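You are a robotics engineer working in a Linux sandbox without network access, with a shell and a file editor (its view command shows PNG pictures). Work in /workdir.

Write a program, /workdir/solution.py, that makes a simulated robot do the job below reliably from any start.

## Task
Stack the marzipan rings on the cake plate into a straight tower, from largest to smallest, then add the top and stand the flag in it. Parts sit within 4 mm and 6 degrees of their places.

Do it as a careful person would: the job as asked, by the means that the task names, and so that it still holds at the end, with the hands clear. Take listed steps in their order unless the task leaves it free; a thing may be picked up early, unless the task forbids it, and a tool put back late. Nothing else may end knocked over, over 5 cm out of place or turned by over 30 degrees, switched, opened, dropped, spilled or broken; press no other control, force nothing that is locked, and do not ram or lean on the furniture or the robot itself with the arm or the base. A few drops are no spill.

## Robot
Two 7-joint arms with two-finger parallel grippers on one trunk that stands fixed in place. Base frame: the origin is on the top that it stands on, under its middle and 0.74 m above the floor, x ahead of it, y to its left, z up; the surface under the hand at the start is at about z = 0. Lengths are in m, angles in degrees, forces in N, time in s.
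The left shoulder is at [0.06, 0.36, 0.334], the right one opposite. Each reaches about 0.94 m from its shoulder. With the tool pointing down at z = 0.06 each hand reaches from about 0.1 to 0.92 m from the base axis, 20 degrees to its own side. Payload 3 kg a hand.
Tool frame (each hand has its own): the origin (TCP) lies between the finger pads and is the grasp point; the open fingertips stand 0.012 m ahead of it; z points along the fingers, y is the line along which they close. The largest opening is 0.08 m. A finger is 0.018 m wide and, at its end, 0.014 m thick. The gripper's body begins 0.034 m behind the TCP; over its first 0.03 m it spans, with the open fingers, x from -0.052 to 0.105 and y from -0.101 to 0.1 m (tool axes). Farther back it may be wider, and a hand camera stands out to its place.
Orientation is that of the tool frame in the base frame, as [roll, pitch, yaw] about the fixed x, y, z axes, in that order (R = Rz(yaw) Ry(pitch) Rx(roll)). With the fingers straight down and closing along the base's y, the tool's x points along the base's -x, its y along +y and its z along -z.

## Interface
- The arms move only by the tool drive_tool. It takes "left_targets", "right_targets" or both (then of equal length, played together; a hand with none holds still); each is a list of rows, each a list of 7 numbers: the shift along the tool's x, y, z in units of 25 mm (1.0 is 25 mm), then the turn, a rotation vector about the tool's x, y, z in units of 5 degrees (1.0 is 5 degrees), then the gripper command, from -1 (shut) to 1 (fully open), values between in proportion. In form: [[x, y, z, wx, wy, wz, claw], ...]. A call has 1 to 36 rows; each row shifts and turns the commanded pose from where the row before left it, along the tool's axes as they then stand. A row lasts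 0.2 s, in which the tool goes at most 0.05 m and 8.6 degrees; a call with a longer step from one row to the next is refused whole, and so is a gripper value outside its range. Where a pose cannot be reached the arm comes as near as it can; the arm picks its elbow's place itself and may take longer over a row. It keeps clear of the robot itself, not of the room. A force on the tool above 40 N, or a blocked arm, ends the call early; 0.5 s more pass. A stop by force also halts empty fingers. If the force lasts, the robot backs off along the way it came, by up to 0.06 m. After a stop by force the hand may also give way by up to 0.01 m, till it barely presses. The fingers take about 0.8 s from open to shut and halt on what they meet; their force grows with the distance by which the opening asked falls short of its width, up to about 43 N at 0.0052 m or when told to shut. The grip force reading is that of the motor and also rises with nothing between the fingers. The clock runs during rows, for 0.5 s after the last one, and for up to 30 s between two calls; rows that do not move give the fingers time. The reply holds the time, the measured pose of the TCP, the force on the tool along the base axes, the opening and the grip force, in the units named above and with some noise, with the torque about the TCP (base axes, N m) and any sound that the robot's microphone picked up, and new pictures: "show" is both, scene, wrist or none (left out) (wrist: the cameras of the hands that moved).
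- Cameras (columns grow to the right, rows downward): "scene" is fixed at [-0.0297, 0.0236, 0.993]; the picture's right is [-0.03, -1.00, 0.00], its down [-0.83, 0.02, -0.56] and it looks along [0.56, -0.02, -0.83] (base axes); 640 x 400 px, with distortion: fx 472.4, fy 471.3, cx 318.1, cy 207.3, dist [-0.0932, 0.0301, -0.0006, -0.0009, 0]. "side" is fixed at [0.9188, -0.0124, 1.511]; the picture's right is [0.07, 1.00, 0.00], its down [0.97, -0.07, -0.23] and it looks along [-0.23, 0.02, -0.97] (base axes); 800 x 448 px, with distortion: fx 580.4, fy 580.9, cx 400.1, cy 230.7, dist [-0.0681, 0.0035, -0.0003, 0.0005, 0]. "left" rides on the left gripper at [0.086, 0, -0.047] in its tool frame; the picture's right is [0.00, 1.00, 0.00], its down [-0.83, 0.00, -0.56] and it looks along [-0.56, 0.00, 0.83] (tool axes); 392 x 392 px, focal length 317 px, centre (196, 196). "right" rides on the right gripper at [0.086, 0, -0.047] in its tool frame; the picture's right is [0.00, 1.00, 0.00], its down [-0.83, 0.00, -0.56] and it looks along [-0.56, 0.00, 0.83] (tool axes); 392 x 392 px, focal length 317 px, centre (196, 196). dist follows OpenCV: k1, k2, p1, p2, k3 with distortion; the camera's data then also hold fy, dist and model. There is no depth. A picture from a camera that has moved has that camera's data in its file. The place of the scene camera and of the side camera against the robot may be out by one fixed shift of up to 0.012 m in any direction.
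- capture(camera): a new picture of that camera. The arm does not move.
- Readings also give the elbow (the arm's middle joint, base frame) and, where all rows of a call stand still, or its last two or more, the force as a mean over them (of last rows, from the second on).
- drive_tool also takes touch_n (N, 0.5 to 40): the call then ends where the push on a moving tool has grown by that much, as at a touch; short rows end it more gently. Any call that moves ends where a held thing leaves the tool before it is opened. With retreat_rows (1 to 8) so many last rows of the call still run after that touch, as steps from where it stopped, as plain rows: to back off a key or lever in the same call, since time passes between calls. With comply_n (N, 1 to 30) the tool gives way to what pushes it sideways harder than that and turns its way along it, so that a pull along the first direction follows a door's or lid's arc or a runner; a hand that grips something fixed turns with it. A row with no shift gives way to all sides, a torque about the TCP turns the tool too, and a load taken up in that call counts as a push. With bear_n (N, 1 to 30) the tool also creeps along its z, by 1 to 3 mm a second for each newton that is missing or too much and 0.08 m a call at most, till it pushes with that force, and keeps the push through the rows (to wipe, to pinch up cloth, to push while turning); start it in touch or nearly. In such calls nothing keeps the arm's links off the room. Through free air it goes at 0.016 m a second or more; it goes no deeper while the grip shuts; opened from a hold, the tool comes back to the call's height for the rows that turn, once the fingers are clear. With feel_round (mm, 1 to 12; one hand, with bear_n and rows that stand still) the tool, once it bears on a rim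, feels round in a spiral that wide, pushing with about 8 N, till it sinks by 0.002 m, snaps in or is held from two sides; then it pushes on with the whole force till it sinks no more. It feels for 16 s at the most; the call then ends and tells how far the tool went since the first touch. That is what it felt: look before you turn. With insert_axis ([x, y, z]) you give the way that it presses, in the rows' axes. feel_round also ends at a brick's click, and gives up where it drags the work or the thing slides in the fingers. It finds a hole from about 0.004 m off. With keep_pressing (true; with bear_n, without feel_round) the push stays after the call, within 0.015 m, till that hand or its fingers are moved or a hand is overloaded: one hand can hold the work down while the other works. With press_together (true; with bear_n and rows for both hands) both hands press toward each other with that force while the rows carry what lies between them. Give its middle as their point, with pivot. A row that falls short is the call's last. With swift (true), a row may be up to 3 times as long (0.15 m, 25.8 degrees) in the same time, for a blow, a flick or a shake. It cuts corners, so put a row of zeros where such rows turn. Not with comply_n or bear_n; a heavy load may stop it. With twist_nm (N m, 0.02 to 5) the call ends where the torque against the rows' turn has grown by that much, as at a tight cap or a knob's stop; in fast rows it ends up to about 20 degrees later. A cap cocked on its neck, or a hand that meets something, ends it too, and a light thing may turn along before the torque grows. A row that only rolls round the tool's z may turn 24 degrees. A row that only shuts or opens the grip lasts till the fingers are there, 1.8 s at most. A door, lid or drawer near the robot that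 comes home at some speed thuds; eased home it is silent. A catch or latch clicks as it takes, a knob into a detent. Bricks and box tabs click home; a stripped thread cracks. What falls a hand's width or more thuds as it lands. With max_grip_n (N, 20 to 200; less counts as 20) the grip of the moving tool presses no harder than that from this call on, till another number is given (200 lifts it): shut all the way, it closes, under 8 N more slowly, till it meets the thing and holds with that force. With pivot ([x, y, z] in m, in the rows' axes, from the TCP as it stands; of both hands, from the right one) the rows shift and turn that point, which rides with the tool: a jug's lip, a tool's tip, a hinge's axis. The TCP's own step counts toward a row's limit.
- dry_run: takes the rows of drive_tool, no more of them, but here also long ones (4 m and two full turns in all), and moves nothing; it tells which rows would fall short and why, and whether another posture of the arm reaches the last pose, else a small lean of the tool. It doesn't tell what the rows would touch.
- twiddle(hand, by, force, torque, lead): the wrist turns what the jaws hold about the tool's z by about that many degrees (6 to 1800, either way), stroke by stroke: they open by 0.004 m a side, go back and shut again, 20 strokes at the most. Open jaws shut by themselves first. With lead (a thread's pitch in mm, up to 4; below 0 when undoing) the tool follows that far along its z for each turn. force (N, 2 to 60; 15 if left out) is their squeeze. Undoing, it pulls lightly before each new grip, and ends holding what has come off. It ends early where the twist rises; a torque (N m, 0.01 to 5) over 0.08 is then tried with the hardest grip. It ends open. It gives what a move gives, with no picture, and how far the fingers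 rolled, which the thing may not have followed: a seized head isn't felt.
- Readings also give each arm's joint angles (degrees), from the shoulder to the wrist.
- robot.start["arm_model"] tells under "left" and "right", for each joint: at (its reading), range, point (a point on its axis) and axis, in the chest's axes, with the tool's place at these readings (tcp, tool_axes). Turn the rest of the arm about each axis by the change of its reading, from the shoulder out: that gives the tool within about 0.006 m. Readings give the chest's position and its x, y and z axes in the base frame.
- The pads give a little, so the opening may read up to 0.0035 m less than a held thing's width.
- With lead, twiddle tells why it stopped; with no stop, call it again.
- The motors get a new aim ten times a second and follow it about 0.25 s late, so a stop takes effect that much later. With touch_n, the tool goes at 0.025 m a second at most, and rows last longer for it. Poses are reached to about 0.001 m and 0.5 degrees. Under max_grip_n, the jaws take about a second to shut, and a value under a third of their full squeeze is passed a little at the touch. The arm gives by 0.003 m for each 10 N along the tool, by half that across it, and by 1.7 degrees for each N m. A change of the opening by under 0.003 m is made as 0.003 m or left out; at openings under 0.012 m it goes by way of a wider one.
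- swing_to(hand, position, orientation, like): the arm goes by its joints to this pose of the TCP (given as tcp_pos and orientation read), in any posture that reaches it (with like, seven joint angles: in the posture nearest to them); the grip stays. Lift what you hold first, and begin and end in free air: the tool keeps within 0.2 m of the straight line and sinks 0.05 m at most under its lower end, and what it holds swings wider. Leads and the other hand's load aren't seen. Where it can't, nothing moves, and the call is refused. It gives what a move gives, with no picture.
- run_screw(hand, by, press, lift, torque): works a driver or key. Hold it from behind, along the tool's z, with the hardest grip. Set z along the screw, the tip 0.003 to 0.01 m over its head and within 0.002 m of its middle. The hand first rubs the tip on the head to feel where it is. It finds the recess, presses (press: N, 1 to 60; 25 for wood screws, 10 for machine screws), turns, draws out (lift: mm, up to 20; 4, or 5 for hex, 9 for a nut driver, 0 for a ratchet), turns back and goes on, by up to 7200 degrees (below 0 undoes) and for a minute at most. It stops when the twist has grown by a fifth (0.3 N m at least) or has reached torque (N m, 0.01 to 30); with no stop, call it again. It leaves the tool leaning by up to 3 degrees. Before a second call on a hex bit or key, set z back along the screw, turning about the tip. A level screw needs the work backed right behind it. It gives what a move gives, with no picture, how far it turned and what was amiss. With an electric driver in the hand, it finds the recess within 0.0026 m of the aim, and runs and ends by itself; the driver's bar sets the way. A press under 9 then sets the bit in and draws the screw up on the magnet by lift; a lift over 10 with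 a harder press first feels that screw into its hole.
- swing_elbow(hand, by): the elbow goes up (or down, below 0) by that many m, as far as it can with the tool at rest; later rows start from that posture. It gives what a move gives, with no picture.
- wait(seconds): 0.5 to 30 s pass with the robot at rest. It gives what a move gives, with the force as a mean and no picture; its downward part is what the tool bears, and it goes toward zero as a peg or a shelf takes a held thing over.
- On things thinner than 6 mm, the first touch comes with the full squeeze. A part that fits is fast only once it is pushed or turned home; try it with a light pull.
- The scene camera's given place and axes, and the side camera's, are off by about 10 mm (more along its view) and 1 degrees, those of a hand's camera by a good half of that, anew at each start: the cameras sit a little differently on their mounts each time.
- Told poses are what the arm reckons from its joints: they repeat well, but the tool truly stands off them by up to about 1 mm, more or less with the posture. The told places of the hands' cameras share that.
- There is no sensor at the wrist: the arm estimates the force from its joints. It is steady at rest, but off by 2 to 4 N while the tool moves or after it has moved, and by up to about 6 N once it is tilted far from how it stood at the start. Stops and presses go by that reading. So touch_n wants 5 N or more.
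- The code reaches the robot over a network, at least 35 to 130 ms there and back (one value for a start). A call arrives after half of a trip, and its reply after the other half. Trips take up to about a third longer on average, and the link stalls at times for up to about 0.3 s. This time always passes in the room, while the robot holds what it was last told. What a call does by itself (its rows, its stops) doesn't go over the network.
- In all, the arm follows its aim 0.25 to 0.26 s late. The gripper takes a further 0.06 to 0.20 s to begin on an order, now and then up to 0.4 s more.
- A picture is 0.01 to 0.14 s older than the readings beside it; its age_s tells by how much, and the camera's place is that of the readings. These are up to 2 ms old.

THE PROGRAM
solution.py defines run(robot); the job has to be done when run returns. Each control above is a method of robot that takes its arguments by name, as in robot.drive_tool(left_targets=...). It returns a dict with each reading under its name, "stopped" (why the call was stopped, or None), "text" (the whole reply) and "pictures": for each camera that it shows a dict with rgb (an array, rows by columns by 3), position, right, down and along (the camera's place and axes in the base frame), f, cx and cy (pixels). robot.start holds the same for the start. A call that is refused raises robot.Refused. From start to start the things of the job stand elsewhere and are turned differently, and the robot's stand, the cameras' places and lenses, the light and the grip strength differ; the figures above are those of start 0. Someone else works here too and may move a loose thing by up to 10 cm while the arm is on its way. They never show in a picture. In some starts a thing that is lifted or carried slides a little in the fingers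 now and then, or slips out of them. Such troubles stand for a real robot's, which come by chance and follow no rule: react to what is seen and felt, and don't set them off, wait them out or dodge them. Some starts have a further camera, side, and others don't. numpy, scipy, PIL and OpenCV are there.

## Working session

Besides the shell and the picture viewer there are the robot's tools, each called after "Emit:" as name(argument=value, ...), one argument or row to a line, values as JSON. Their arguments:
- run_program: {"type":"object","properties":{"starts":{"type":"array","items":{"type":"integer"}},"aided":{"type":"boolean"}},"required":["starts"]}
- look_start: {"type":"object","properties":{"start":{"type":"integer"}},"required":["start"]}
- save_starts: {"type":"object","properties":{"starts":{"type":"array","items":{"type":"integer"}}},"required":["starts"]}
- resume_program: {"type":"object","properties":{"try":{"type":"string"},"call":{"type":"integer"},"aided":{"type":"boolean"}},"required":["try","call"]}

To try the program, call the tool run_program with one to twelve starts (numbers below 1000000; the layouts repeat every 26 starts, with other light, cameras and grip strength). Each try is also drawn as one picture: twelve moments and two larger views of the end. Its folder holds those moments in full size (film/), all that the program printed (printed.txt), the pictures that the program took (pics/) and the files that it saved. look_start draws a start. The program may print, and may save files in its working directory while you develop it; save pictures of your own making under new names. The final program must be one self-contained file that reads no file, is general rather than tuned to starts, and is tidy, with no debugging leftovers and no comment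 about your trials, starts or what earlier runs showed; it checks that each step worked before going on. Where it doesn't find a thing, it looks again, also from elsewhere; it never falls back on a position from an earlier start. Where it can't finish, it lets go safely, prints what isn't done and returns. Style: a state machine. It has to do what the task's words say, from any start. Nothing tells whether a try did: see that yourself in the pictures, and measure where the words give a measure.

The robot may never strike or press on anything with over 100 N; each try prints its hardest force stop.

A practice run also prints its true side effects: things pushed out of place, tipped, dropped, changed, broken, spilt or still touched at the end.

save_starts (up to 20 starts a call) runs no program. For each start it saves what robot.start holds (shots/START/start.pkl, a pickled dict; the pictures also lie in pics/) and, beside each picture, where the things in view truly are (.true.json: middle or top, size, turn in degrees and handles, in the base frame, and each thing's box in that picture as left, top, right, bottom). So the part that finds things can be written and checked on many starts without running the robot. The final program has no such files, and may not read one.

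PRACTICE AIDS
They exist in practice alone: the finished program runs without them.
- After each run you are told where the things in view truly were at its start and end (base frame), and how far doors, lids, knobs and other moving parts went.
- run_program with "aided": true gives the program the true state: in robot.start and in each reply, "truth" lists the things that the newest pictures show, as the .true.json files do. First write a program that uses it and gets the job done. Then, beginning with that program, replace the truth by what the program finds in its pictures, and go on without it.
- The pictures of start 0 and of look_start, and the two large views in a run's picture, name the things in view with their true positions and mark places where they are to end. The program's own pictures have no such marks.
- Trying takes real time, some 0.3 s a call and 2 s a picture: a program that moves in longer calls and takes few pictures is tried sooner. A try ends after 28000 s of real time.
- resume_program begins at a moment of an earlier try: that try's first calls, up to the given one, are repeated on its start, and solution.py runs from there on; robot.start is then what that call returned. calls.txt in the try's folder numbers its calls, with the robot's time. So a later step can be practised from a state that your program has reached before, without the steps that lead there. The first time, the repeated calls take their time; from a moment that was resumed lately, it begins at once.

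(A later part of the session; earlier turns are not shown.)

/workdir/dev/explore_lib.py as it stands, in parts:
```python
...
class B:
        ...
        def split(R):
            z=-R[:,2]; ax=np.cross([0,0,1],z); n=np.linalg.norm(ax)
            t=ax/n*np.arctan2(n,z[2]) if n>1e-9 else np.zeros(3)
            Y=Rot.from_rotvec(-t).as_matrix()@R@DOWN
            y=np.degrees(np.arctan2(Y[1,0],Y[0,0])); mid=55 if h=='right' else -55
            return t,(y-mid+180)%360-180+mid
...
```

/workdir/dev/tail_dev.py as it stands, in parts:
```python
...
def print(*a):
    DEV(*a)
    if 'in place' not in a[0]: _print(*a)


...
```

Emit:
run_program(
  starts=[1024,1025,1026,1027,1028,1029,1030,1031,1032,1033,1034,1035],
)

```text
start 1024: the program ran to its end; ended at 433 s after 179 calls; force stops 0; side effects: none; picture: runs/049_start1024/film.png
truly, at the start (base frame, m): blue-rimmed cake plate middle [0.465, -0.069, 0.02], turned 90.0 degrees; marzipan ring middle [0.367, -0.463, 0.018], turned -138.0 degrees; marzipan ring middle [0.42, 0.115, 0.02], turned 90.0 degrees; marzipan ring middle [0.622, -0.431, 0.02], turned -64.0 degrees; marzipan ring middle [0.366, 0.284, 0.02], turned 43.0 degrees; marzipan ring middle [0.41, -0.25, 0.02], turned 90.0 degrees; marzipan ring middle [0.6, 0.329, 0.02], turned -13.0 degrees; marzipan ring middle [0.565, -0.274, 0.02], turned 90.0 degrees; marzipan ring middle [0.585, 0.161, 0.02], turned 90.0 degrees; marzipan ring middle [0.675, -0.198, 0.02], turned -64.0 degrees; marzipan ring middle [0.62, 0.066, 0.02], turned 90.0 degrees; marzipan top middle [0.696, 0.003, 0.019], turned 147.0 degrees; cake flag middle [0.635, 0.002, 0.064], turned 90.0 degrees; cake board middle [0.51, -0.069, 0.013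], turned 90.0 degrees; ring cake leaflet middle [0.193, -0.048, 0.133], turned 94.0 degrees
truly, at the end (base frame, m): blue-rimmed cake plate middle [0.465, -0.069, 0.02], turned 90.0 degrees; marzipan ring middle [0.465, -0.07, 0.031], turned -139.0 degrees; marzipan ring middle [0.466, -0.069, 0.048], turned 60.0 degrees; marzipan ring middle [0.465, -0.07, 0.065], turned -66.0 degrees; marzipan ring middle [0.465, -0.069, 0.082], turned 41.0 degrees; marzipan ring middle [0.465, -0.07, 0.099], turned 91.0 degrees; marzipan ring middle [0.465, -0.069, 0.116], turned -13.0 degrees; marzipan ring middle [0.465, -0.07, 0.133], turned 90.0 degrees; marzipan ring middle [0.465, -0.069, 0.15], turned 91.0 degrees; marzipan ring middle [0.465, -0.07, 0.167], turned -63.0 degrees; marzipan ring middle [0.466, -0.069, 0.184], turned 90.0 degrees; marzipan top middle [0.465, -0.071, 0.205], turned 103.0 degrees; cake flag middle [0.465, -0.048, 0.248], turned 91.0 degrees
truly, parts that move: gift tray left inner wall turns from 90 (shut) to 0 (open) degrees: -0 at the start, -0 to -0 on the way, -0 at the end
145 mm ring: in place, 0.8 mm and 0.3 degrees off
135 mm ring: in place, 1.0 mm and 0.2 degrees off
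125 mm ring: in place, 0.7 mm and 0.1 degrees off
115 mm ring: in place, 0.5 mm and 0.2 degrees off
105 mm ring: in place, 0.4 mm and 0.1 degrees off
95 mm ring: in place, 0.3 mm and 0.1 degrees off
85 mm ring: in place, 0.2 mm and 0.0 degrees off
75 mm ring: in place, 0.6 mm and 0.0 degrees off
65 mm ring: in place, 0.2 mm and 0.0 degrees off
55 mm ring: in place, 1.2 mm and 0.0 degrees off
top: in place, 0.8 mm and 0.0 degrees off
flag: in place, 0.4 mm and 4.2 degrees off
The tower is complete.

start 1025: the program ran to its end; ended at 466 s after 189 calls; force stops 0; side effects: none; picture: runs/049_start1025/film.png
truly, at the start (base frame, m): blue-rimmed cake plate middle [0.477, 0.111, 0.02], turned 174.0 degrees; marzipan ring middle [0.387, -0.355, 0.018], turned 75.0 degrees; marzipan ring middle [0.428, 0.344, 0.02], turned 3.0 degrees; marzipan ring middle [0.593, -0.335, 0.02], turned 31.0 degrees; marzipan ring middle [0.391, 0.503, 0.017], turned -86.0 degrees; marzipan ring middle [0.449, -0.133, 0.02], turned 2.0 degrees; marzipan ring middle [0.656, 0.463, 0.02], turned -34.0 degrees; marzipan ring middle [0.568, -0.139, 0.02], turned 89.0 degrees; marzipan ring middle [0.576, 0.293, 0.02], turned 112.0 degrees; marzipan ring middle [0.688, -0.145, 0.018], turned 130.0 degrees; marzipan ring middle [0.691, 0.045, 0.018], turned 24.0 degrees; marzipan top middle [0.68, 0.318, 0.024], turned -41.0 degrees; cake flag middle [0.645, 0.135, 0.064], turned 89.0 degrees; cake board middle [0.518, 0.067, 0.013], turned 89.0 degrees
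truly, at the end (base frame, m): blue-rimmed cake plate middle [0.477, 0.111, 0.02], turned 174.0 degrees; marzipan ring middle [0.477, 0.111, 0.031], turned 74.0 degrees; marzipan ring middle [0.477, 0.111, 0.048], turned 4.0 degrees; marzipan ring middle [0.477, 0.111, 0.065], turned 31.0 degrees; marzipan ring middle [0.478, 0.112, 0.082], turned -114.0 degrees; marzipan ring middle [0.477, 0.111, 0.099], turned 1.0 degrees; marzipan ring middle [0.477, 0.111, 0.116], turned -35.0 degrees; marzipan ring middle [0.478, 0.111, 0.133], turned 88.0 degrees; marzipan ring middle [0.478, 0.111, 0.15], turned 113.0 degrees; marzipan ring middle [0.477, 0.111, 0.167], turned 132.0 degrees; marzipan ring middle [0.478, 0.112, 0.184], turned 4.0 degrees; marzipan top middle [0.477, 0.11, 0.205], turned -41.0 degrees; cake flag middle [0.478, 0.134, 0.248], turned 88.0 degrees
145 mm ring: in place, 0.5 mm and 0.2 degrees off
135 mm ring: the two views of it disagree
135 mm ring: in place, 0.6 mm and 0.2 degrees off
125 mm ring: in place, 0.4 mm and 0.1 degrees off
115 mm ring: in place, 1.1 mm and 0.2 degrees off
105 mm ring: in place, 0.4 mm and 0.1 degrees off
95 mm ring: in place, 0.1 mm and 0.1 degrees off
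85 mm ring: in place, 0.4 mm and 0.1 degrees off
75 mm ring: in place, 1.0 mm and 0.0 degrees off
65 mm ring: in place, 0.3 mm and 0.0 degrees off
55 mm ring: to be set again, 2.0 mm and 0.0 degrees off
55 mm ring: in place, 0.5 mm and 0.0 degrees off
top: in place, 0.4 mm and 0.0 degrees off
flag: in place, 0.3 mm and 3.7 degrees off
The tower is complete.

start 1026: the program ran to its end; ended at 483 s after 186 calls; force stops 0; side effects: none; picture: runs/049_start1026/film.png
truly, at the start (base frame, m): blue-rimmed cake plate middle [0.624, 0.017, 0.02], turned 89.0 degrees; marzipan ring middle [0.516, -0.342, 0.02], turned -84.0 degrees; marzipan ring middle [0.581, 0.202, 0.02], turned 89.0 degrees; marzipan ring middle [0.757, -0.389, 0.02], turned -98.0 degrees; marzipan ring middle [0.579, 0.409, 0.02], turned 7.0 degrees; marzipan ring middle [0.657, -0.183, 0.02], turned 104.0 degrees; marzipan ring middle [0.831, 0.424, 0.018], turned -83.0 degrees; marzipan ring middle [0.796, -0.216, 0.02], turned 74.0 degrees; marzipan ring middle [0.747, 0.245, 0.02], turned 89.0 degrees; marzipan ring middle [0.793, -0.11, 0.02], turned 89.0 degrees; marzipan ring middle [0.732, 0.462, 0.015], turned -100.0 degrees; marzipan top middle [0.812, -0.031, 0.024], turned 144.0 degrees; cake flag middle [0.795, 0.086, 0.064], turned 89.0 degrees; ring cake leaflet middle [0.333, 0.067, 0.133], turned 79.0 degrees; cake board middle [0.669, 0.016, 0.013], turned 89.0 degrees
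truly, at the end (base frame, m): blue-rimmed cake plate middle [0.624, 0.017, 0.02], turned 89.0 degrees; marzipan ring middle [0.624, 0.017, 0.031], turned -84.0 degrees; marzipan ring middle [0.625, 0.017, 0.048], turned 103.0 degrees; marzipan ring middle [0.624, 0.017, 0.065], turned -97.0 degrees; marzipan ring middle [0.624, 0.017, 0.082], turned 7.0 degrees; marzipan ring middle [0.625, 0.017, 0.099], turned 104.0 degrees; marzipan ring middle [0.624, 0.017, 0.116], turned -85.0 degrees; marzipan ring middle [0.624, 0.017, 0.133], turned 73.0 degrees; marzipan ring middle [0.625, 0.018, 0.15], turned 91.0 degrees; marzipan ring middle [0.625, 0.017, 0.167], turned 90.0 degrees; marzipan ring middle [0.624, 0.017, 0.184], turned -99.0 degrees; marzipan top middle [0.625, 0.015, 0.205], turned 144.0 degrees; cake flag middle [0.626, 0.038, 0.248], turned 90.0 degrees
145 mm ring: in place, 0.3 mm and 0.2 degrees off
135 mm ring: in place, 0.8 mm and 0.2 degrees off
125 mm ring: in place, 0.5 mm and 0.1 degrees off
115 mm ring: in place, 0.3 mm and 0.1 degrees off
105 mm ring: in place, 0.7 mm and 0.0 degrees off
95 mm ring: in place, 0.1 mm and 0.0 degrees off
85 mm ring: in place, 0.7 mm and 0.0 degrees off
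75 mm ring: in place, 0.5 mm and 0.0 degrees off
65 mm ring: in place, 0.9 mm and 0.0 degrees off
55 mm ring: in place, 0.4 mm and 0.0 degrees off
top: in place, 2.0 mm and 0.0 degrees off
flag: in place, 0.5 mm and 3.4 degrees off
The tower is complete.

start 1027: the program ran to its end; ended at 424 s after 174 calls; force stops 0; side effects: none; picture: runs/049_start1027/film.png
truly, at the start (base frame, m): blue-rimmed cake plate middle [0.52, 0.005, 0.02], turned 90.0 degrees; marzipan ring middle [0.48, -0.335, 0.02], turned 90.0 degrees; marzipan ring middle [0.475, 0.19, 0.02], turned 90.0 degrees; marzipan ring middle [0.693, -0.342, 0.02], turned -123.0 degrees; marzipan ring middle [0.402, 0.361, 0.02], turned 10.0 degrees; marzipan ring middle [0.465, -0.175, 0.02], turned 90.0 degrees; marzipan ring middle [0.603, 0.415, 0.02], turned 72.0 degrees; marzipan ring middle [0.62, -0.2, 0.02], turned 90.0 degrees; marzipan ring middle [0.623, 0.267, 0.02], turned -172.0 degrees; marzipan ring middle [0.725, -0.195, 0.02], turned -79.0 degrees; marzipan ring middle [0.72, 0.182, 0.02], turned -179.0 degrees; marzipan top middle [0.684, 0.001, 0.024], turned -113.0 degrees; cake flag middle [0.69, 0.076, 0.064], turned 90.0 degrees; cake board middle [0.565, 0.005, 0.013], turned 90.0 degrees; ring cake leaflet middle [0.245, -0.052, 0.133], turned 100.0 degrees
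truly, at the end (base frame, m): blue-rimmed cake plate middle [0.52, 0.005, 0.02], turned 90.0 degrees; marzipan ring middle [0.52, 0.005, 0.03], turned 90.0 degrees; marzipan ring middle [0.52, 0.006, 0.047], turned 105.0 degrees; marzipan ring middle [0.52, 0.005, 0.064], turned -123.0 degrees; marzipan ring middle [0.521, 0.005, 0.081], turned 11.0 degrees; marzipan ring middle [0.52, 0.006, 0.098], turned 89.0 degrees; marzipan ring middle [0.52, 0.005, 0.115], turned 73.0 degrees; marzipan ring middle [0.52, 0.004, 0.132], turned 89.0 degrees; marzipan ring middle [0.52, 0.006, 0.149], turned -173.0 degrees; marzipan ring middle [0.52, 0.006, 0.166], turned -83.0 degrees; marzipan ring middle [0.522, 0.005, 0.183], turned 177.0 degrees; marzipan top middle [0.52, 0.003, 0.205], turned -117.0 degrees; cake flag middle [0.52, 0.027, 0.248], turned 90.0 degrees
145 mm ring: in place, 0.2 mm and 0.2 degrees off
135 mm ring: in place, 1.4 mm and 0.2 degrees off
125 mm ring: in place, 0.5 mm and 0.2 degrees off
115 mm ring: in place, 0.5 mm and 0.1 degrees off
105 mm ring: in place, 1.4 mm and 0.1 degrees off
95 mm ring: in place, 0.3 mm and 0.1 degrees off
85 mm ring: in place, 0.2 mm and 0.0 degrees off
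75 mm ring: in place, 1.5 mm and 0.0 degrees off
65 mm ring: in place, 0.8 mm and 0.0 degrees off
55 mm ring: in place, 1.0 mm and 0.0 degrees off
top: in place, 1.5 mm and 0.0 degrees off
flag: in place, 0.3 mm and 3.4 degrees off
The tower is complete.

start 1028: the program ran to its end; ended at 458 s after 186 calls; force stops 0; side effects: none; picture: runs/049_start1028/film.png
truly, at the start (base frame, m): blue-rimmed cake plate middle [0.523, -0.065, 0.02], turned 92.0 degrees; marzipan ring middle [0.462, -0.397, 0.02], turned -177.0 degrees; marzipan ring middle [0.471, 0.118, 0.02], turned 92.0 degrees; marzipan ring middle [0.699, -0.432, 0.02], turned -152.0 degrees; marzipan ring middle [0.398, 0.328, 0.018], turned -89.0 degrees; marzipan ring middle [0.475, -0.247, 0.02], turned 92.0 degrees; marzipan ring middle [0.668, 0.348, 0.02], turned 178.0 degrees; marzipan ring middle [0.631, -0.266, 0.02], turned 92.0 degrees; marzipan ring middle [0.605, 0.215, 0.02], turned -68.0 degrees; marzipan ring middle [0.736, -0.283, 0.02], turned -74.0 degrees; marzipan ring middle [0.723, 0.203, 0.02], turned 69.0 degrees; marzipan top middle [0.747, 0.099, 0.019], turned -171.0 degrees; cake flag middle [0.69, 0.013, 0.064], turned 92.0 degrees; cake board middle [0.568, -0.063, 0.013], turned 92.0 degrees; ring cake leaflet middle [0.248, -0.012, 0.133], turned 95.0 degrees
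truly, at the end (base frame, m): blue-rimmed cake plate middle [0.523, -0.065, 0.02], turned 92.0 degrees; marzipan ring middle [0.523, -0.065, 0.031], turned -177.0 degrees; marzipan ring middle [0.523, -0.064, 0.048], turned 62.0 degrees; marzipan ring middle [0.523, -0.064, 0.065], turned -152.0 degrees; marzipan ring middle [0.522, -0.064, 0.082], turned -88.0 degrees; marzipan ring middle [0.522, -0.065, 0.099], turned 93.0 degrees; marzipan ring middle [0.523, -0.065, 0.116], turned 177.0 degrees; marzipan ring middle [0.522, -0.065, 0.133], turned 94.0 degrees; marzipan ring middle [0.523, -0.066, 0.15], turned -67.0 degrees; marzipan ring middle [0.522, -0.065, 0.167], turned -73.0 degrees; marzipan ring middle [0.523, -0.064, 0.184], turned 64.0 degrees; marzipan top middle [0.523, -0.066, 0.205], turned 144.0 degrees; cake flag middle [0.522, -0.042, 0.248], turned 93.0 degrees
145 mm ring: in place, 0.1 mm and 0.3 degrees off
135 mm ring: in place, 1.3 mm and 0.2 degrees off
125 mm ring: in place, 0.6 mm and 0.2 degrees off
115 mm ring: in place, 1.8 mm and 0.1 degrees off
105 mm ring: in place, 1.0 mm and 0.1 degrees off
95 mm ring: in place, 0.6 mm and 0.1 degrees off
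85 mm ring: in place, 0.5 mm and 0.0 degrees off
75 mm ring: it slipped out of the fingers
75 mm ring: in place, 0.9 mm and 0.0 degrees off
65 mm ring: in place, 0.9 mm and 0.1 degrees off
55 mm ring: in place, 0.8 mm and 0.0 degrees off
top: in place, 1.5 mm and 0.0 degrees off
flag: in place, 0.5 mm and 4.7 degrees off
The tower is complete.

start 1029: the program ran to its end; ended at 512 s after 195 calls; force stops 0; side effects: none; picture: runs/049_start1029/film.png
truly, at the start (base frame, m): blue-rimmed cake plate middle [0.526, 0.062, 0.02], turned 90.0 degrees; marzipan ring middle [0.404, -0.297, 0.02], turned 20.0 degrees; marzipan ring middle [0.482, 0.247, 0.02], turned 90.0 degrees; marzipan ring middle [0.64, -0.36, 0.02], turned -4.0 degrees; marzipan ring middle [0.457, 0.453, 0.02], turned 14.0 degrees; marzipan ring middle [0.49, -0.114, 0.02], turned 63.0 degrees; marzipan ring middle [0.625, 0.403, 0.02], turned -160.0 degrees; marzipan ring middle [0.679, -0.187, 0.02], turned -46.0 degrees; marzipan ring middle [0.648, 0.291, 0.02], turned 90.0 degrees; marzipan ring middle [0.696, -0.064, 0.02], turned 90.0 degrees; marzipan ring middle [0.747, 0.295, 0.018], turned -7.0 degrees; marzipan top middle [0.703, 0.02, 0.024], turned -13.0 degrees; cake flag middle [0.697, 0.132, 0.064], turned 90.0 degrees; cake board middle [0.571, 0.061, 0.013], turned 90.0 degrees; ring cake leaflet middle [0.265, 0.156, 0.133], turned 90.0 degrees
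truly, at the end (base frame, m): blue-rimmed cake plate middle [0.526, 0.062, 0.02], turned 90.0 degrees; marzipan ring middle [0.526, 0.062, 0.031], turned 20.0 degrees; marzipan ring middle [0.527, 0.062, 0.048], turned 90.0 degrees; marzipan ring middle [0.526, 0.061, 0.065], turned -4.0 degrees; marzipan ring middle [0.527, 0.061, 0.082], turned 15.0 degrees; marzipan ring middle [0.526, 0.062, 0.099], turned 63.0 degrees; marzipan ring middle [0.526, 0.062, 0.116], turned -160.0 degrees; marzipan ring middle [0.526, 0.061, 0.133], turned -45.0 degrees; marzipan ring middle [0.526, 0.062, 0.15], turned 89.0 degrees; marzipan ring middle [0.526, 0.061, 0.167], turned 90.0 degrees; marzipan ring middle [0.525, 0.062, 0.184], turned -8.0 degrees; marzipan top middle [0.527, 0.061, 0.205], turned -13.0 degrees; cake flag middle [0.528, 0.085, 0.248], turned 88.0 degrees
truly, parts that move: settle lid turns from 0 (shut) to 97 (open) degrees: -0 at the start, -0 to -0 on the way, -0 at the end
145 mm ring: in place, 0.5 mm and 0.3 degrees off
135 mm ring: in place, 0.4 mm and 0.2 degrees off
125 mm ring: in place, 0.9 mm and 0.1 degrees off
115 mm ring: in place, 0.6 mm and 0.1 degrees off
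105 mm ring: in place, 0.4 mm and 0.1 degrees off
95 mm ring: in place, 0.2 mm and 0.1 degrees off
85 mm ring: in place, 0.4 mm and 0.1 degrees off
75 mm ring: it slipped out of the fingers
75 mm ring: in place, 0.7 mm and 0.0 degrees off
65 mm ring: in place, 0.0 mm and 0.0 degrees off
55 mm ring: in place, 0.7 mm and 0.0 degrees off
top: in place, 0.9 mm and 0.0 degrees off
flag: in place, 0.5 mm and 3.8 degrees off
The tower is complete.

start 1030: the program ran to its end; ended at 485 s after 185 calls; force stops 0; side effects: none; picture: runs/049_start1030/film.png
truly, at the start (base frame, m): blue-rimmed cake plate middle [0.47, 0.055, 0.02], turned 90.0 degrees; marzipan ring middle [0.422, -0.337, 0.02], turned 64.0 degrees; marzipan ring middle [0.437, 0.268, 0.02], turned 84.0 degrees; marzipan ring middle [0.627, -0.381, 0.018], turned 112.0 degrees; marzipan ring middle [0.392, 0.487, 0.019], turned 15.0 degrees; marzipan ring middle [0.403, -0.137, 0.02], turned 46.0 degrees; marzipan ring middle [0.6, 0.493, 0.018], turned 90.0 degrees; marzipan ring middle [0.57, -0.15, 0.02], turned 90.0 degrees; marzipan ring middle [0.661, 0.283, 0.02], turned 39.0 degrees; marzipan ring middle [0.669, -0.139, 0.02], turned -6.0 degrees; marzipan ring middle [0.625, 0.19, 0.02], turned 90.0 degrees; marzipan top middle [0.695, -0.054, 0.02], turned -154.0 degrees; cake flag middle [0.64, 0.126, 0.064], turned 90.0 degrees; cake board middle [0.515, 0.055, 0.013], turned 90.0 degrees; ring cake leaflet middle [0.22, 0.055, 0.133], turned 90.0 degrees
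truly, at the end (base frame, m): blue-rimmed cake plate middle [0.47, 0.055, 0.02], turned 90.0 degrees; marzipan ring middle [0.47, 0.056, 0.031], turned 66.0 degrees; marzipan ring middle [0.47, 0.055, 0.048], turned 83.0 degrees; marzipan ring middle [0.47, 0.055, 0.065], turned 112.0 degrees; marzipan ring middle [0.469, 0.055, 0.082], turned -31.0 degrees; marzipan ring middle [0.469, 0.056, 0.099], turned 47.0 degrees; marzipan ring middle [0.469, 0.055, 0.116], turned 92.0 degrees; marzipan ring middle [0.469, 0.055, 0.133], turned 89.0 degrees; marzipan ring middle [0.469, 0.055, 0.15], turned 38.0 degrees; marzipan ring middle [0.47, 0.054, 0.167], turned -6.0 degrees; marzipan ring middle [0.469, 0.054, 0.184], turned 90.0 degrees; marzipan top middle [0.47, 0.053, 0.205], turned -153.0 degrees; cake flag middle [0.469, 0.076, 0.248], turned 90.0 degrees
truly, parts that move: settle lid turns from 0 (shut) to 97 (open) degrees: -0 at the start, -0 to -0 on the way, -0 at the end
145 mm ring: in place, 0.9 mm and 0.2 degrees off
135 mm ring: in place, 0.6 mm and 0.2 degrees off
125 mm ring: in place, 0.3 mm and 0.1 degrees off
115 mm ring: in place, 0.7 mm and 0.1 degrees off
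105 mm ring: in place, 1.1 mm and 0.2 degrees off
95 mm ring: in place, 0.5 mm and 0.1 degrees off
85 mm ring: in place, 0.5 mm and 0.0 degrees off
75 mm ring: in place, 0.6 mm and 0.0 degrees off
65 mm ring: in place, 0.2 mm and 0.0 degrees off
55 mm ring: in place, 0.9 mm and 0.0 degrees off
top: in place, 0.6 mm and 0.0 degrees off
flag: in place, 0.4 mm and 3.5 degrees off
The tower is complete.

start 1031: the program ran to its end; ended at 398 s after 174 calls; force stops 0; side effects: none; picture: runs/049_start1031/film.png
truly, at the start (base frame, m): blue-rimmed cake plate middle [0.52, -0.003, 0.02], turned 88.0 degrees; marzipan ring middle [0.398, -0.355, 0.02], turned -79.0 degrees; marzipan ring middle [0.48, 0.183, 0.02], turned 88.0 degrees; marzipan ring middle [0.628, -0.406, 0.02], turned 91.0 degrees; marzipan ring middle [0.474, 0.416, 0.02], turned 174.0 degrees; marzipan ring middle [0.474, -0.199, 0.02], turned 91.0 degrees; marzipan ring middle [0.634, 0.36, 0.02], turned 53.0 degrees; marzipan ring middle [0.614, -0.211, 0.02], turned 88.0 degrees; marzipan ring middle [0.609, 0.219, 0.02], turned -179.0 degrees; marzipan ring middle [0.686, -0.133, 0.02], turned 88.0 degrees; marzipan ring middle [0.708, 0.245, 0.02], turned -7.0 degrees; marzipan top middle [0.648, 0.125, 0.024], turned -18.0 degrees; cake flag middle [0.692, 0.063, 0.064], turned 88.0 degrees; cake board middle [0.565, -0.004, 0.013], turned 88.0 degrees; ring cake leaflet middle [0.229, 0.053, 0.133], turned 81.0 degrees
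truly, at the end (base frame, m): blue-rimmed cake plate middle [0.52, -0.003, 0.02], turned 88.0 degrees; marzipan ring middle [0.52, -0.004, 0.031], turned -79.0 degrees; marzipan ring middle [0.519, -0.004, 0.048], turned 88.0 degrees; marzipan ring middle [0.519, -0.004, 0.065], turned 92.0 degrees; marzipan ring middle [0.52, -0.003, 0.082], turned 175.0 degrees; marzipan ring middle [0.52, -0.003, 0.099], turned 93.0 degrees; marzipan ring middle [0.518, -0.002, 0.116], turned 52.0 degrees; marzipan ring middle [0.519, -0.004, 0.133], turned 89.0 degrees; marzipan ring middle [0.519, -0.003, 0.15], turned -180.0 degrees; marzipan ring middle [0.519, -0.004, 0.167], turned 89.0 degrees; marzipan ring middle [0.521, -0.003, 0.184], turned -8.0 degrees; marzipan top middle [0.52, -0.005, 0.205], turned -18.0 degrees; cake flag middle [0.52, 0.019, 0.248], turned 88.0 degrees
truly, parts that move: settle lid turns from 0 (shut) to 97 (open) degrees: -0 at the start, -0 to -0 on the way, -0 at the end
145 mm ring: in place, 0.8 mm and 0.3 degrees off
135 mm ring: in place, 0.7 mm and 0.2 degrees off
125 mm ring: in place, 0.9 mm and 0.1 degrees off
115 mm ring: in place, 0.4 mm and 0.1 degrees off
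105 mm ring: in place, 0.1 mm and 0.1 degrees off
95 mm ring: in place, 1.6 mm and 0.1 degrees off
85 mm ring: in place, 1.0 mm and 0.0 degrees off
75 mm ring: in place, 0.8 mm and 0.0 degrees off
65 mm ring: in place, 0.5 mm and 0.0 degrees off
55 mm ring: in place, 1.3 mm and 0.0 degrees off
top: in place, 1.1 mm and 0.0 degrees off
flag: in place, 0.6 mm and 3.6 degrees off
The tower is complete.

start 1032: the program ran to its end; ended at 448 s after 183 calls; force stops 0; side effects: none; picture: runs/049_start1032/film.png
truly, at the start (base frame, m): blue-rimmed cake plate middle [0.473, -0.011, 0.02], turned 90.0 degrees; marzipan ring middle [0.401, -0.359, 0.02], turned -175.0 degrees; marzipan ring middle [0.426, 0.173, 0.02], turned 90.0 degrees; marzipan ring middle [0.586, -0.444, 0.019], turned 10.0 degrees; marzipan ring middle [0.458, 0.412, 0.02], turned 154.0 degrees; marzipan ring middle [0.419, -0.192, 0.02], turned 90.0 degrees; marzipan ring middle [0.622, 0.427, 0.018], turned 155.0 degrees; marzipan ring middle [0.563, -0.273, 0.02], turned 156.0 degrees; marzipan ring middle [0.673, 0.24, 0.02], turned 21.0 degrees; marzipan ring middle [0.679, -0.182, 0.02], turned -115.0 degrees; marzipan ring middle [0.692, 0.127, 0.018], turned -93.0 degrees; marzipan top middle [0.644, -0.014, 0.024], turned -172.0 degrees; cake flag middle [0.642, 0.061, 0.064], turned 90.0 degrees; cake board middle [0.518, -0.011, 0.013], turned 90.0 degrees
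truly, at the end (base frame, m): blue-rimmed cake plate middle [0.473, -0.011, 0.02], turned 90.0 degrees; marzipan ring middle [0.472, -0.011, 0.031], turned -175.0 degrees; marzipan ring middle [0.472, -0.011, 0.048], turned 60.0 degrees; marzipan ring middle [0.473, -0.011, 0.065], turned 10.0 degrees; marzipan ring middle [0.472, -0.011, 0.082], turned 153.0 degrees; marzipan ring middle [0.472, -0.011, 0.099], turned 90.0 degrees; marzipan ring middle [0.472, -0.012, 0.116], turned 156.0 degrees; marzipan ring middle [0.472, -0.011, 0.133], turned 157.0 degrees; marzipan ring middle [0.473, -0.01, 0.15], turned 22.0 degrees; marzipan ring middle [0.472, -0.012, 0.167], turned -115.0 degrees; marzipan ring middle [0.472, -0.011, 0.184], turned -124.0 degrees; marzipan top middle [0.472, -0.013, 0.205], turned -173.0 degrees; cake flag middle [0.471, 0.011, 0.248], turned 90.0 degrees
145 mm ring: in place, 0.2 mm and 0.2 degrees off
135 mm ring: in place, 0.2 mm and 0.2 degrees off
125 mm ring: in place, 0.1 mm and 0.2 degrees off
115 mm ring: in place, 0.2 mm and 0.1 degrees off
105 mm ring: in place, 0.9 mm and 0.1 degrees off
95 mm ring: in place, 1.0 mm and 0.0 degrees off
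85 mm ring: in place, 0.6 mm and 0.1 degrees off
75 mm ring: in place, 0.5 mm and 0.0 degrees off
65 mm ring: in place, 0.6 mm and 0.0 degrees off
55 mm ring: in place, 0.4 mm and 0.0 degrees off
top: to be set again, 2.3 mm and 0.0 degrees off
top: in place, 0.5 mm and 0.0 degrees off
flag: in place, 0.6 mm and 4.0 degrees off
The tower is complete.

start 1033: the program ran to its end; ended at 463 s after 187 calls; force stops 0; side effects: none; picture: runs/049_start1033/film.png
truly, at the start (base frame, m): blue-rimmed cake plate middle [0.473, 0.014, 0.02], turned 88.0 degrees; marzipan ring middle [0.337, -0.341, 0.019], turned 169.0 degrees; marzipan ring middle [0.434, 0.201, 0.02], turned 88.0 degrees; marzipan ring middle [0.569, -0.405, 0.02], turned 178.0 degrees; marzipan ring middle [0.369, 0.406, 0.02], turned -164.0 degrees; marzipan ring middle [0.413, -0.164, 0.02], turned 88.0 degrees; marzipan ring middle [0.56, 0.386, 0.02], turned -87.0 degrees; marzipan ring middle [0.567, -0.194, 0.02], turned 88.0 degrees; marzipan ring middle [0.681, 0.245, 0.02], turned -81.0 degrees; marzipan ring middle [0.679, -0.233, 0.02], turned -15.0 degrees; marzipan ring middle [0.666, 0.367, 0.02], turned 130.0 degrees; marzipan top middle [0.669, -0.059, 0.024], turned -154.0 degrees; cake flag middle [0.645, 0.08, 0.064], turned 88.0 degrees; cake board middle [0.518, 0.013, 0.013], turned 88.0 degrees
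truly, at the end (base frame, m): blue-rimmed cake plate middle [0.473, 0.014, 0.02], turned 88.0 degrees; marzipan ring middle [0.474, 0.015, 0.031], turned 163.0 degrees; marzipan ring middle [0.473, 0.014, 0.048], turned 103.0 degrees; marzipan ring middle [0.472, 0.014, 0.065], turned 179.0 degrees; marzipan ring middle [0.472, 0.015, 0.082], turned -176.0 degrees; marzipan ring middle [0.472, 0.015, 0.099], turned 90.0 degrees; marzipan ring middle [0.474, 0.013, 0.116], turned -90.0 degrees; marzipan ring middle [0.473, 0.014, 0.133], turned 89.0 degrees; marzipan ring middle [0.473, 0.015, 0.15], turned -81.0 degrees; marzipan ring middle [0.472, 0.014, 0.167], turned -15.0 degrees; marzipan ring middle [0.471, 0.015, 0.184], turned 129.0 degrees; marzipan top middle [0.473, 0.013, 0.205], turned -155.0 degrees; cake flag middle [0.474, 0.036, 0.248], turned 88.0 degrees
truly, parts that move: settle lid turns from 0 (shut) to 97 (open) degrees: -0 at the start, -0 to -0 on the way, -0 at the end
145 mm ring: it slipped out of the fingers
145 mm ring: in place, 0.9 mm and 0.3 degrees off
135 mm ring: in place, 0.1 mm and 0.1 degrees off
125 mm ring: in place, 1.4 mm and 0.2 degrees off
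115 mm ring: in place, 0.5 mm and 0.1 degrees off
105 mm ring: in place, 0.5 mm and 0.1 degrees off
95 mm ring: in place, 1.4 mm and 0.1 degrees off
85 mm ring: in place, 0.6 mm and 0.1 degrees off
75 mm ring: in place, 0.4 mm and 0.0 degrees off
65 mm ring: in place, 0.8 mm and 0.0 degrees off
55 mm ring: in place, 1.1 mm and 0.0 degrees off
top: in place, 0.7 mm and 0.0 degrees off
flag: in place, 0.4 mm and 3.8 degrees off
The tower is complete.

start 1034: the program ran to its end; ended at 425 s after 172 calls; force stops 0; side effects: none; picture: runs/049_start1034/film.png
truly, at the start (base frame, m): blue-rimmed cake plate middle [0.469, 0.055, 0.02], turned 91.0 degrees; marzipan ring middle [0.386, -0.281, 0.02], turned -4.0 degrees; marzipan ring middle [0.422, 0.24, 0.02], turned 91.0 degrees; marzipan ring middle [0.623, -0.355, 0.02], turned -176.0 degrees; marzipan ring middle [0.351, 0.411, 0.02], turned -90.0 degrees; marzipan ring middle [0.416, -0.125, 0.02], turned 91.0 degrees; marzipan ring middle [0.539, 0.377, 0.02], turned 88.0 degrees; marzipan ring middle [0.677, -0.2, 0.02], turned 64.0 degrees; marzipan ring middle [0.548, 0.239, 0.02], turned 95.0 degrees; marzipan ring middle [0.573, -0.14, 0.02], turned -180.0 degrees; marzipan ring middle [0.69, 0.307, 0.017], turned -31.0 degrees; marzipan top middle [0.699, 0.028, 0.019], turned -162.0 degrees; cake flag middle [0.639, 0.129, 0.064], turned 91.0 degrees; cake board middle [0.514, 0.056, 0.013], turned 91.0 degrees; ring cake leaflet middle [0.2, 0.028, 0.133], turned 92.0 degrees
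truly, at the end (base frame, m): blue-rimmed cake plate middle [0.469, 0.055, 0.02], turned 91.0 degrees; marzipan ring middle [0.468, 0.056, 0.03], turned -4.0 degrees; marzipan ring middle [0.469, 0.056, 0.047], turned 105.0 degrees; marzipan ring middle [0.47, 0.056, 0.064], turned -176.0 degrees; marzipan ring middle [0.469, 0.056, 0.081], turned -90.0 degrees; marzipan ring middle [0.469, 0.057, 0.098], turned 91.0 degrees; marzipan ring middle [0.47, 0.055, 0.115], turned 84.0 degrees; marzipan ring middle [0.469, 0.054, 0.132], turned 63.0 degrees; marzipan ring middle [0.469, 0.056, 0.149], turned 95.0 degrees; marzipan ring middle [0.468, 0.055, 0.166], turned 176.0 degrees; marzipan ring middle [0.469, 0.056, 0.183], turned -60.0 degrees; marzipan top middle [0.469, 0.055, 0.205], turned -180.0 degrees; cake flag middle [0.471, 0.078, 0.248], turned 85.0 degrees
145 mm ring: in place, 0.9 mm and 0.2 degrees off
135 mm ring: in place, 0.6 mm and 0.1 degrees off
125 mm ring: in place, 0.5 mm and 0.1 degrees off
115 mm ring: in place, 1.0 mm and 0.2 degrees off
105 mm ring: in place, 1.3 mm and 0.1 degrees off
95 mm ring: in place, 0.9 mm and 0.0 degrees off
85 mm ring: in place, 0.8 mm and 0.0 degrees off
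75 mm ring: in place, 0.3 mm and 0.0 degrees off
65 mm ring: in place, 0.8 mm and 0.0 degrees off
55 mm ring: in place, 0.3 mm and 0.0 degrees off
top: in place, 0.4 mm and 0.0 degrees off
flag: in place, 0.4 mm and 4.0 degrees off
The tower is complete.

start 1035: the program ran to its end; ended at 418 s after 172 calls; force stops 0; side effects: none; picture: runs/049_start1035/film.png
truly, at the start (base frame, m): blue-rimmed cake plate middle [0.48, 0.004, 0.02], turned 89.0 degrees; marzipan ring middle [0.392, -0.349, 0.02], turned -154.0 degrees; marzipan ring middle [0.437, 0.189, 0.02], turned 89.0 degrees; marzipan ring middle [0.606, -0.374, 0.02], turned 77.0 degrees; marzipan ring middle [0.345, 0.356, 0.017], turned 78.0 degrees; marzipan ring middle [0.423, -0.176, 0.02], turned 89.0 degrees; marzipan ring middle [0.54, 0.401, 0.02], turned -91.0 degrees; marzipan ring middle [0.578, -0.202, 0.02], turned 89.0 degrees; marzipan ring middle [0.609, 0.276, 0.02], turned 168.0 degrees; marzipan ring middle [0.682, -0.193, 0.02], turned 158.0 degrees; marzipan ring middle [0.66, -0.084, 0.02], turned 176.0 degrees; marzipan top middle [0.664, -0.009, 0.024], turned 150.0 degrees; cake flag middle [0.651, 0.073, 0.064], turned 89.0 degrees; cake board middle [0.525, 0.003, 0.013], turned 89.0 degrees
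truly, at the end (base frame, m): blue-rimmed cake plate middle [0.48, 0.004, 0.02], turned 89.0 degrees; marzipan ring middle [0.478, 0.004, 0.031], turned -151.0 degrees; marzipan ring middle [0.479, 0.004, 0.048], turned 106.0 degrees; marzipan ring middle [0.48, 0.004, 0.065], turned 77.0 degrees; marzipan ring middle [0.48, 0.004, 0.082], turned 78.0 degrees; marzipan ring middle [0.48, 0.004, 0.099], turned 88.0 degrees; marzipan ring middle [0.479, 0.004, 0.116], turned -94.0 degrees; marzipan ring middle [0.48, 0.004, 0.133], turned 90.0 degrees; marzipan ring middle [0.479, 0.005, 0.15], turned 168.0 degrees; marzipan ring middle [0.479, 0.004, 0.167], turned 162.0 degrees; marzipan ring middle [0.479, 0.003, 0.184], turned 175.0 degrees; marzipan top middle [0.48, 0.003, 0.205], turned 150.0 degrees; cake flag middle [0.481, 0.027, 0.248], turned 86.0 degrees
truly, parts that move: settle lid turns from 0 (shut) to 97 (open) degrees: -0 at the start, -0 to -0 on the way, -0 at the end
145 mm ring: in place, 1.2 mm and 0.3 degrees off
135 mm ring: in place, 0.6 mm and 0.2 degrees off
125 mm ring: in place, 0.5 mm and 0.1 degrees off
115 mm ring: in place, 0.4 mm and 0.1 degrees off
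105 mm ring: in place, 0.5 mm and 0.1 degrees off
95 mm ring: in place, 0.5 mm and 0.1 degrees off
85 mm ring: in place, 0.7 mm and 0.1 degrees off
75 mm ring: in place, 1.2 mm and 0.0 degrees off
65 mm ring: in place, 0.4 mm and 0.0 degrees off
55 mm ring: in place, 0.6 mm and 0.0 degrees off
top: in place, 1.3 mm and 0.0 degrees off
flag: in place, 0.4 mm and 3.9 degrees off
The tower is complete.
```

```bash
cd /workdir; ls runs/049_start1028 runs/049_start1028/film; python3 - <<'EOF'
import cv2
im=cv2.imread('/workdir/runs/049_start1028/film.png'); print(im.shape)
EOF
```

```text
runs/049_start1028:
calls.txt
film
film.png
pics
printed.txt
solution.py

runs/049_start1028/film:
00_0s.png
01_39s.png
02_66s.png
03_92s.png
04_111s.png
05_145s.png
06_170s.png
07_215s.png
08_256s.png
09_325s.png
10_382s.png
11_458s.png
(1000, 1280, 3)
```

View /workdir/runs/049_start1028/film.png

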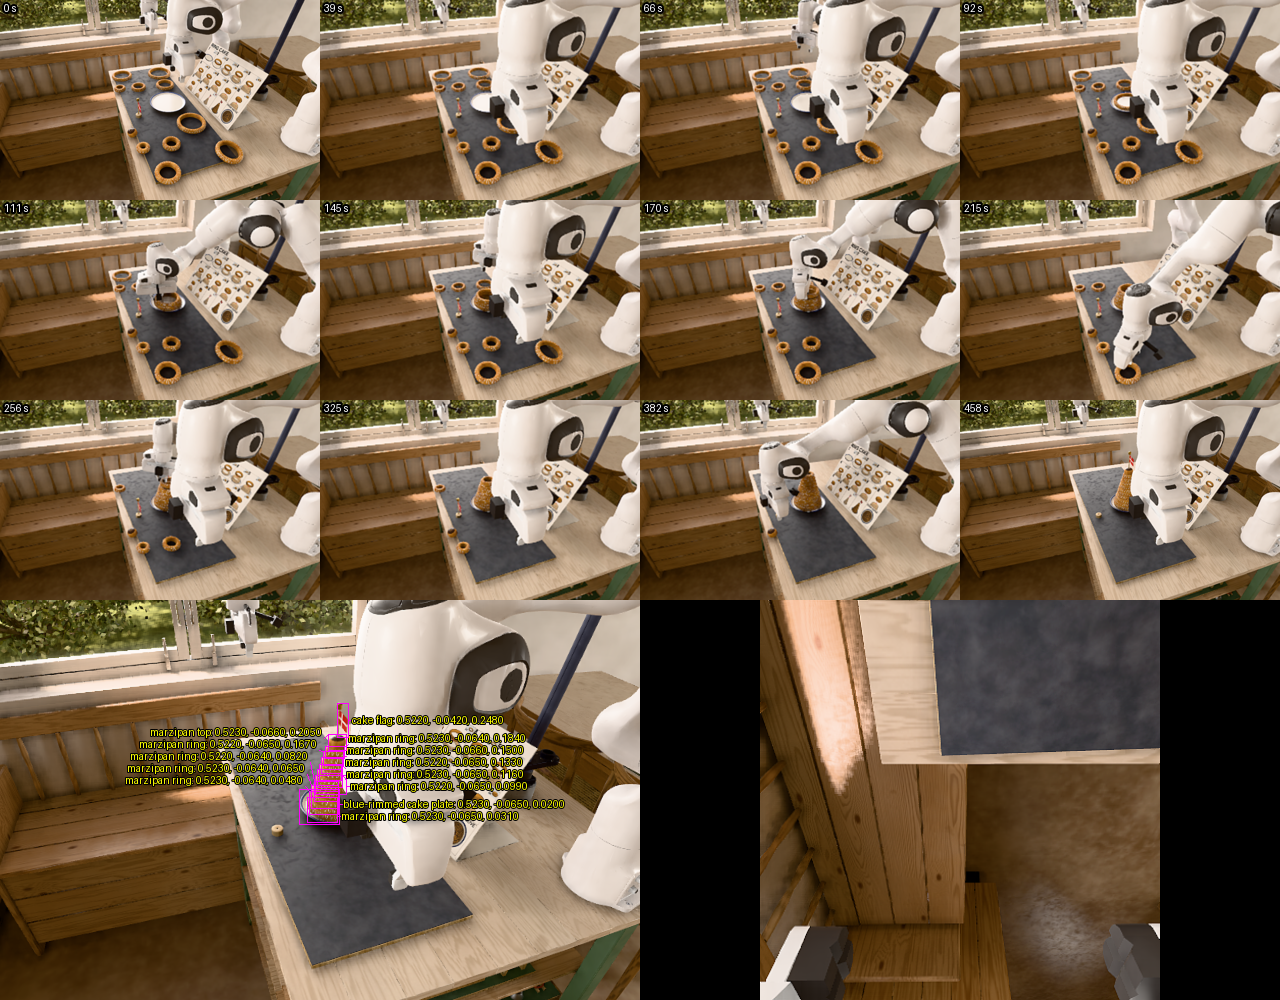

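```bash
cd /workdir; cat > /tmp/last.py <<'EOF'
import cv2,glob,sys,os,numpy as np
ims=[]
for d in sorted(glob.glob(f'/workdir/runs/{sys.argv[1]}_start*')):
    fs=sorted(glob.glob(d+'/pics/*.png'),key=lambda f:int(os.path.basename(f).split('_')[0]))
    im=cv2.resize(cv2.imread(fs[-1]),(300,300),interpolation=cv2.INTER_AREA); cv2.putText(im,d.split('start')[1],(5,20),0,.6,(0,255,255),2); ims.append(im)
while len(ims)%4: ims.append(ims[0]*0)
cv2.imwrite('/workdir/v/last.png',np.vstack([np.hstack(ims[i:i+4]) for i in range(0,len(ims),4)]))
EOF
python3 /tmp/last.py 049
```

```text
(no output)
```

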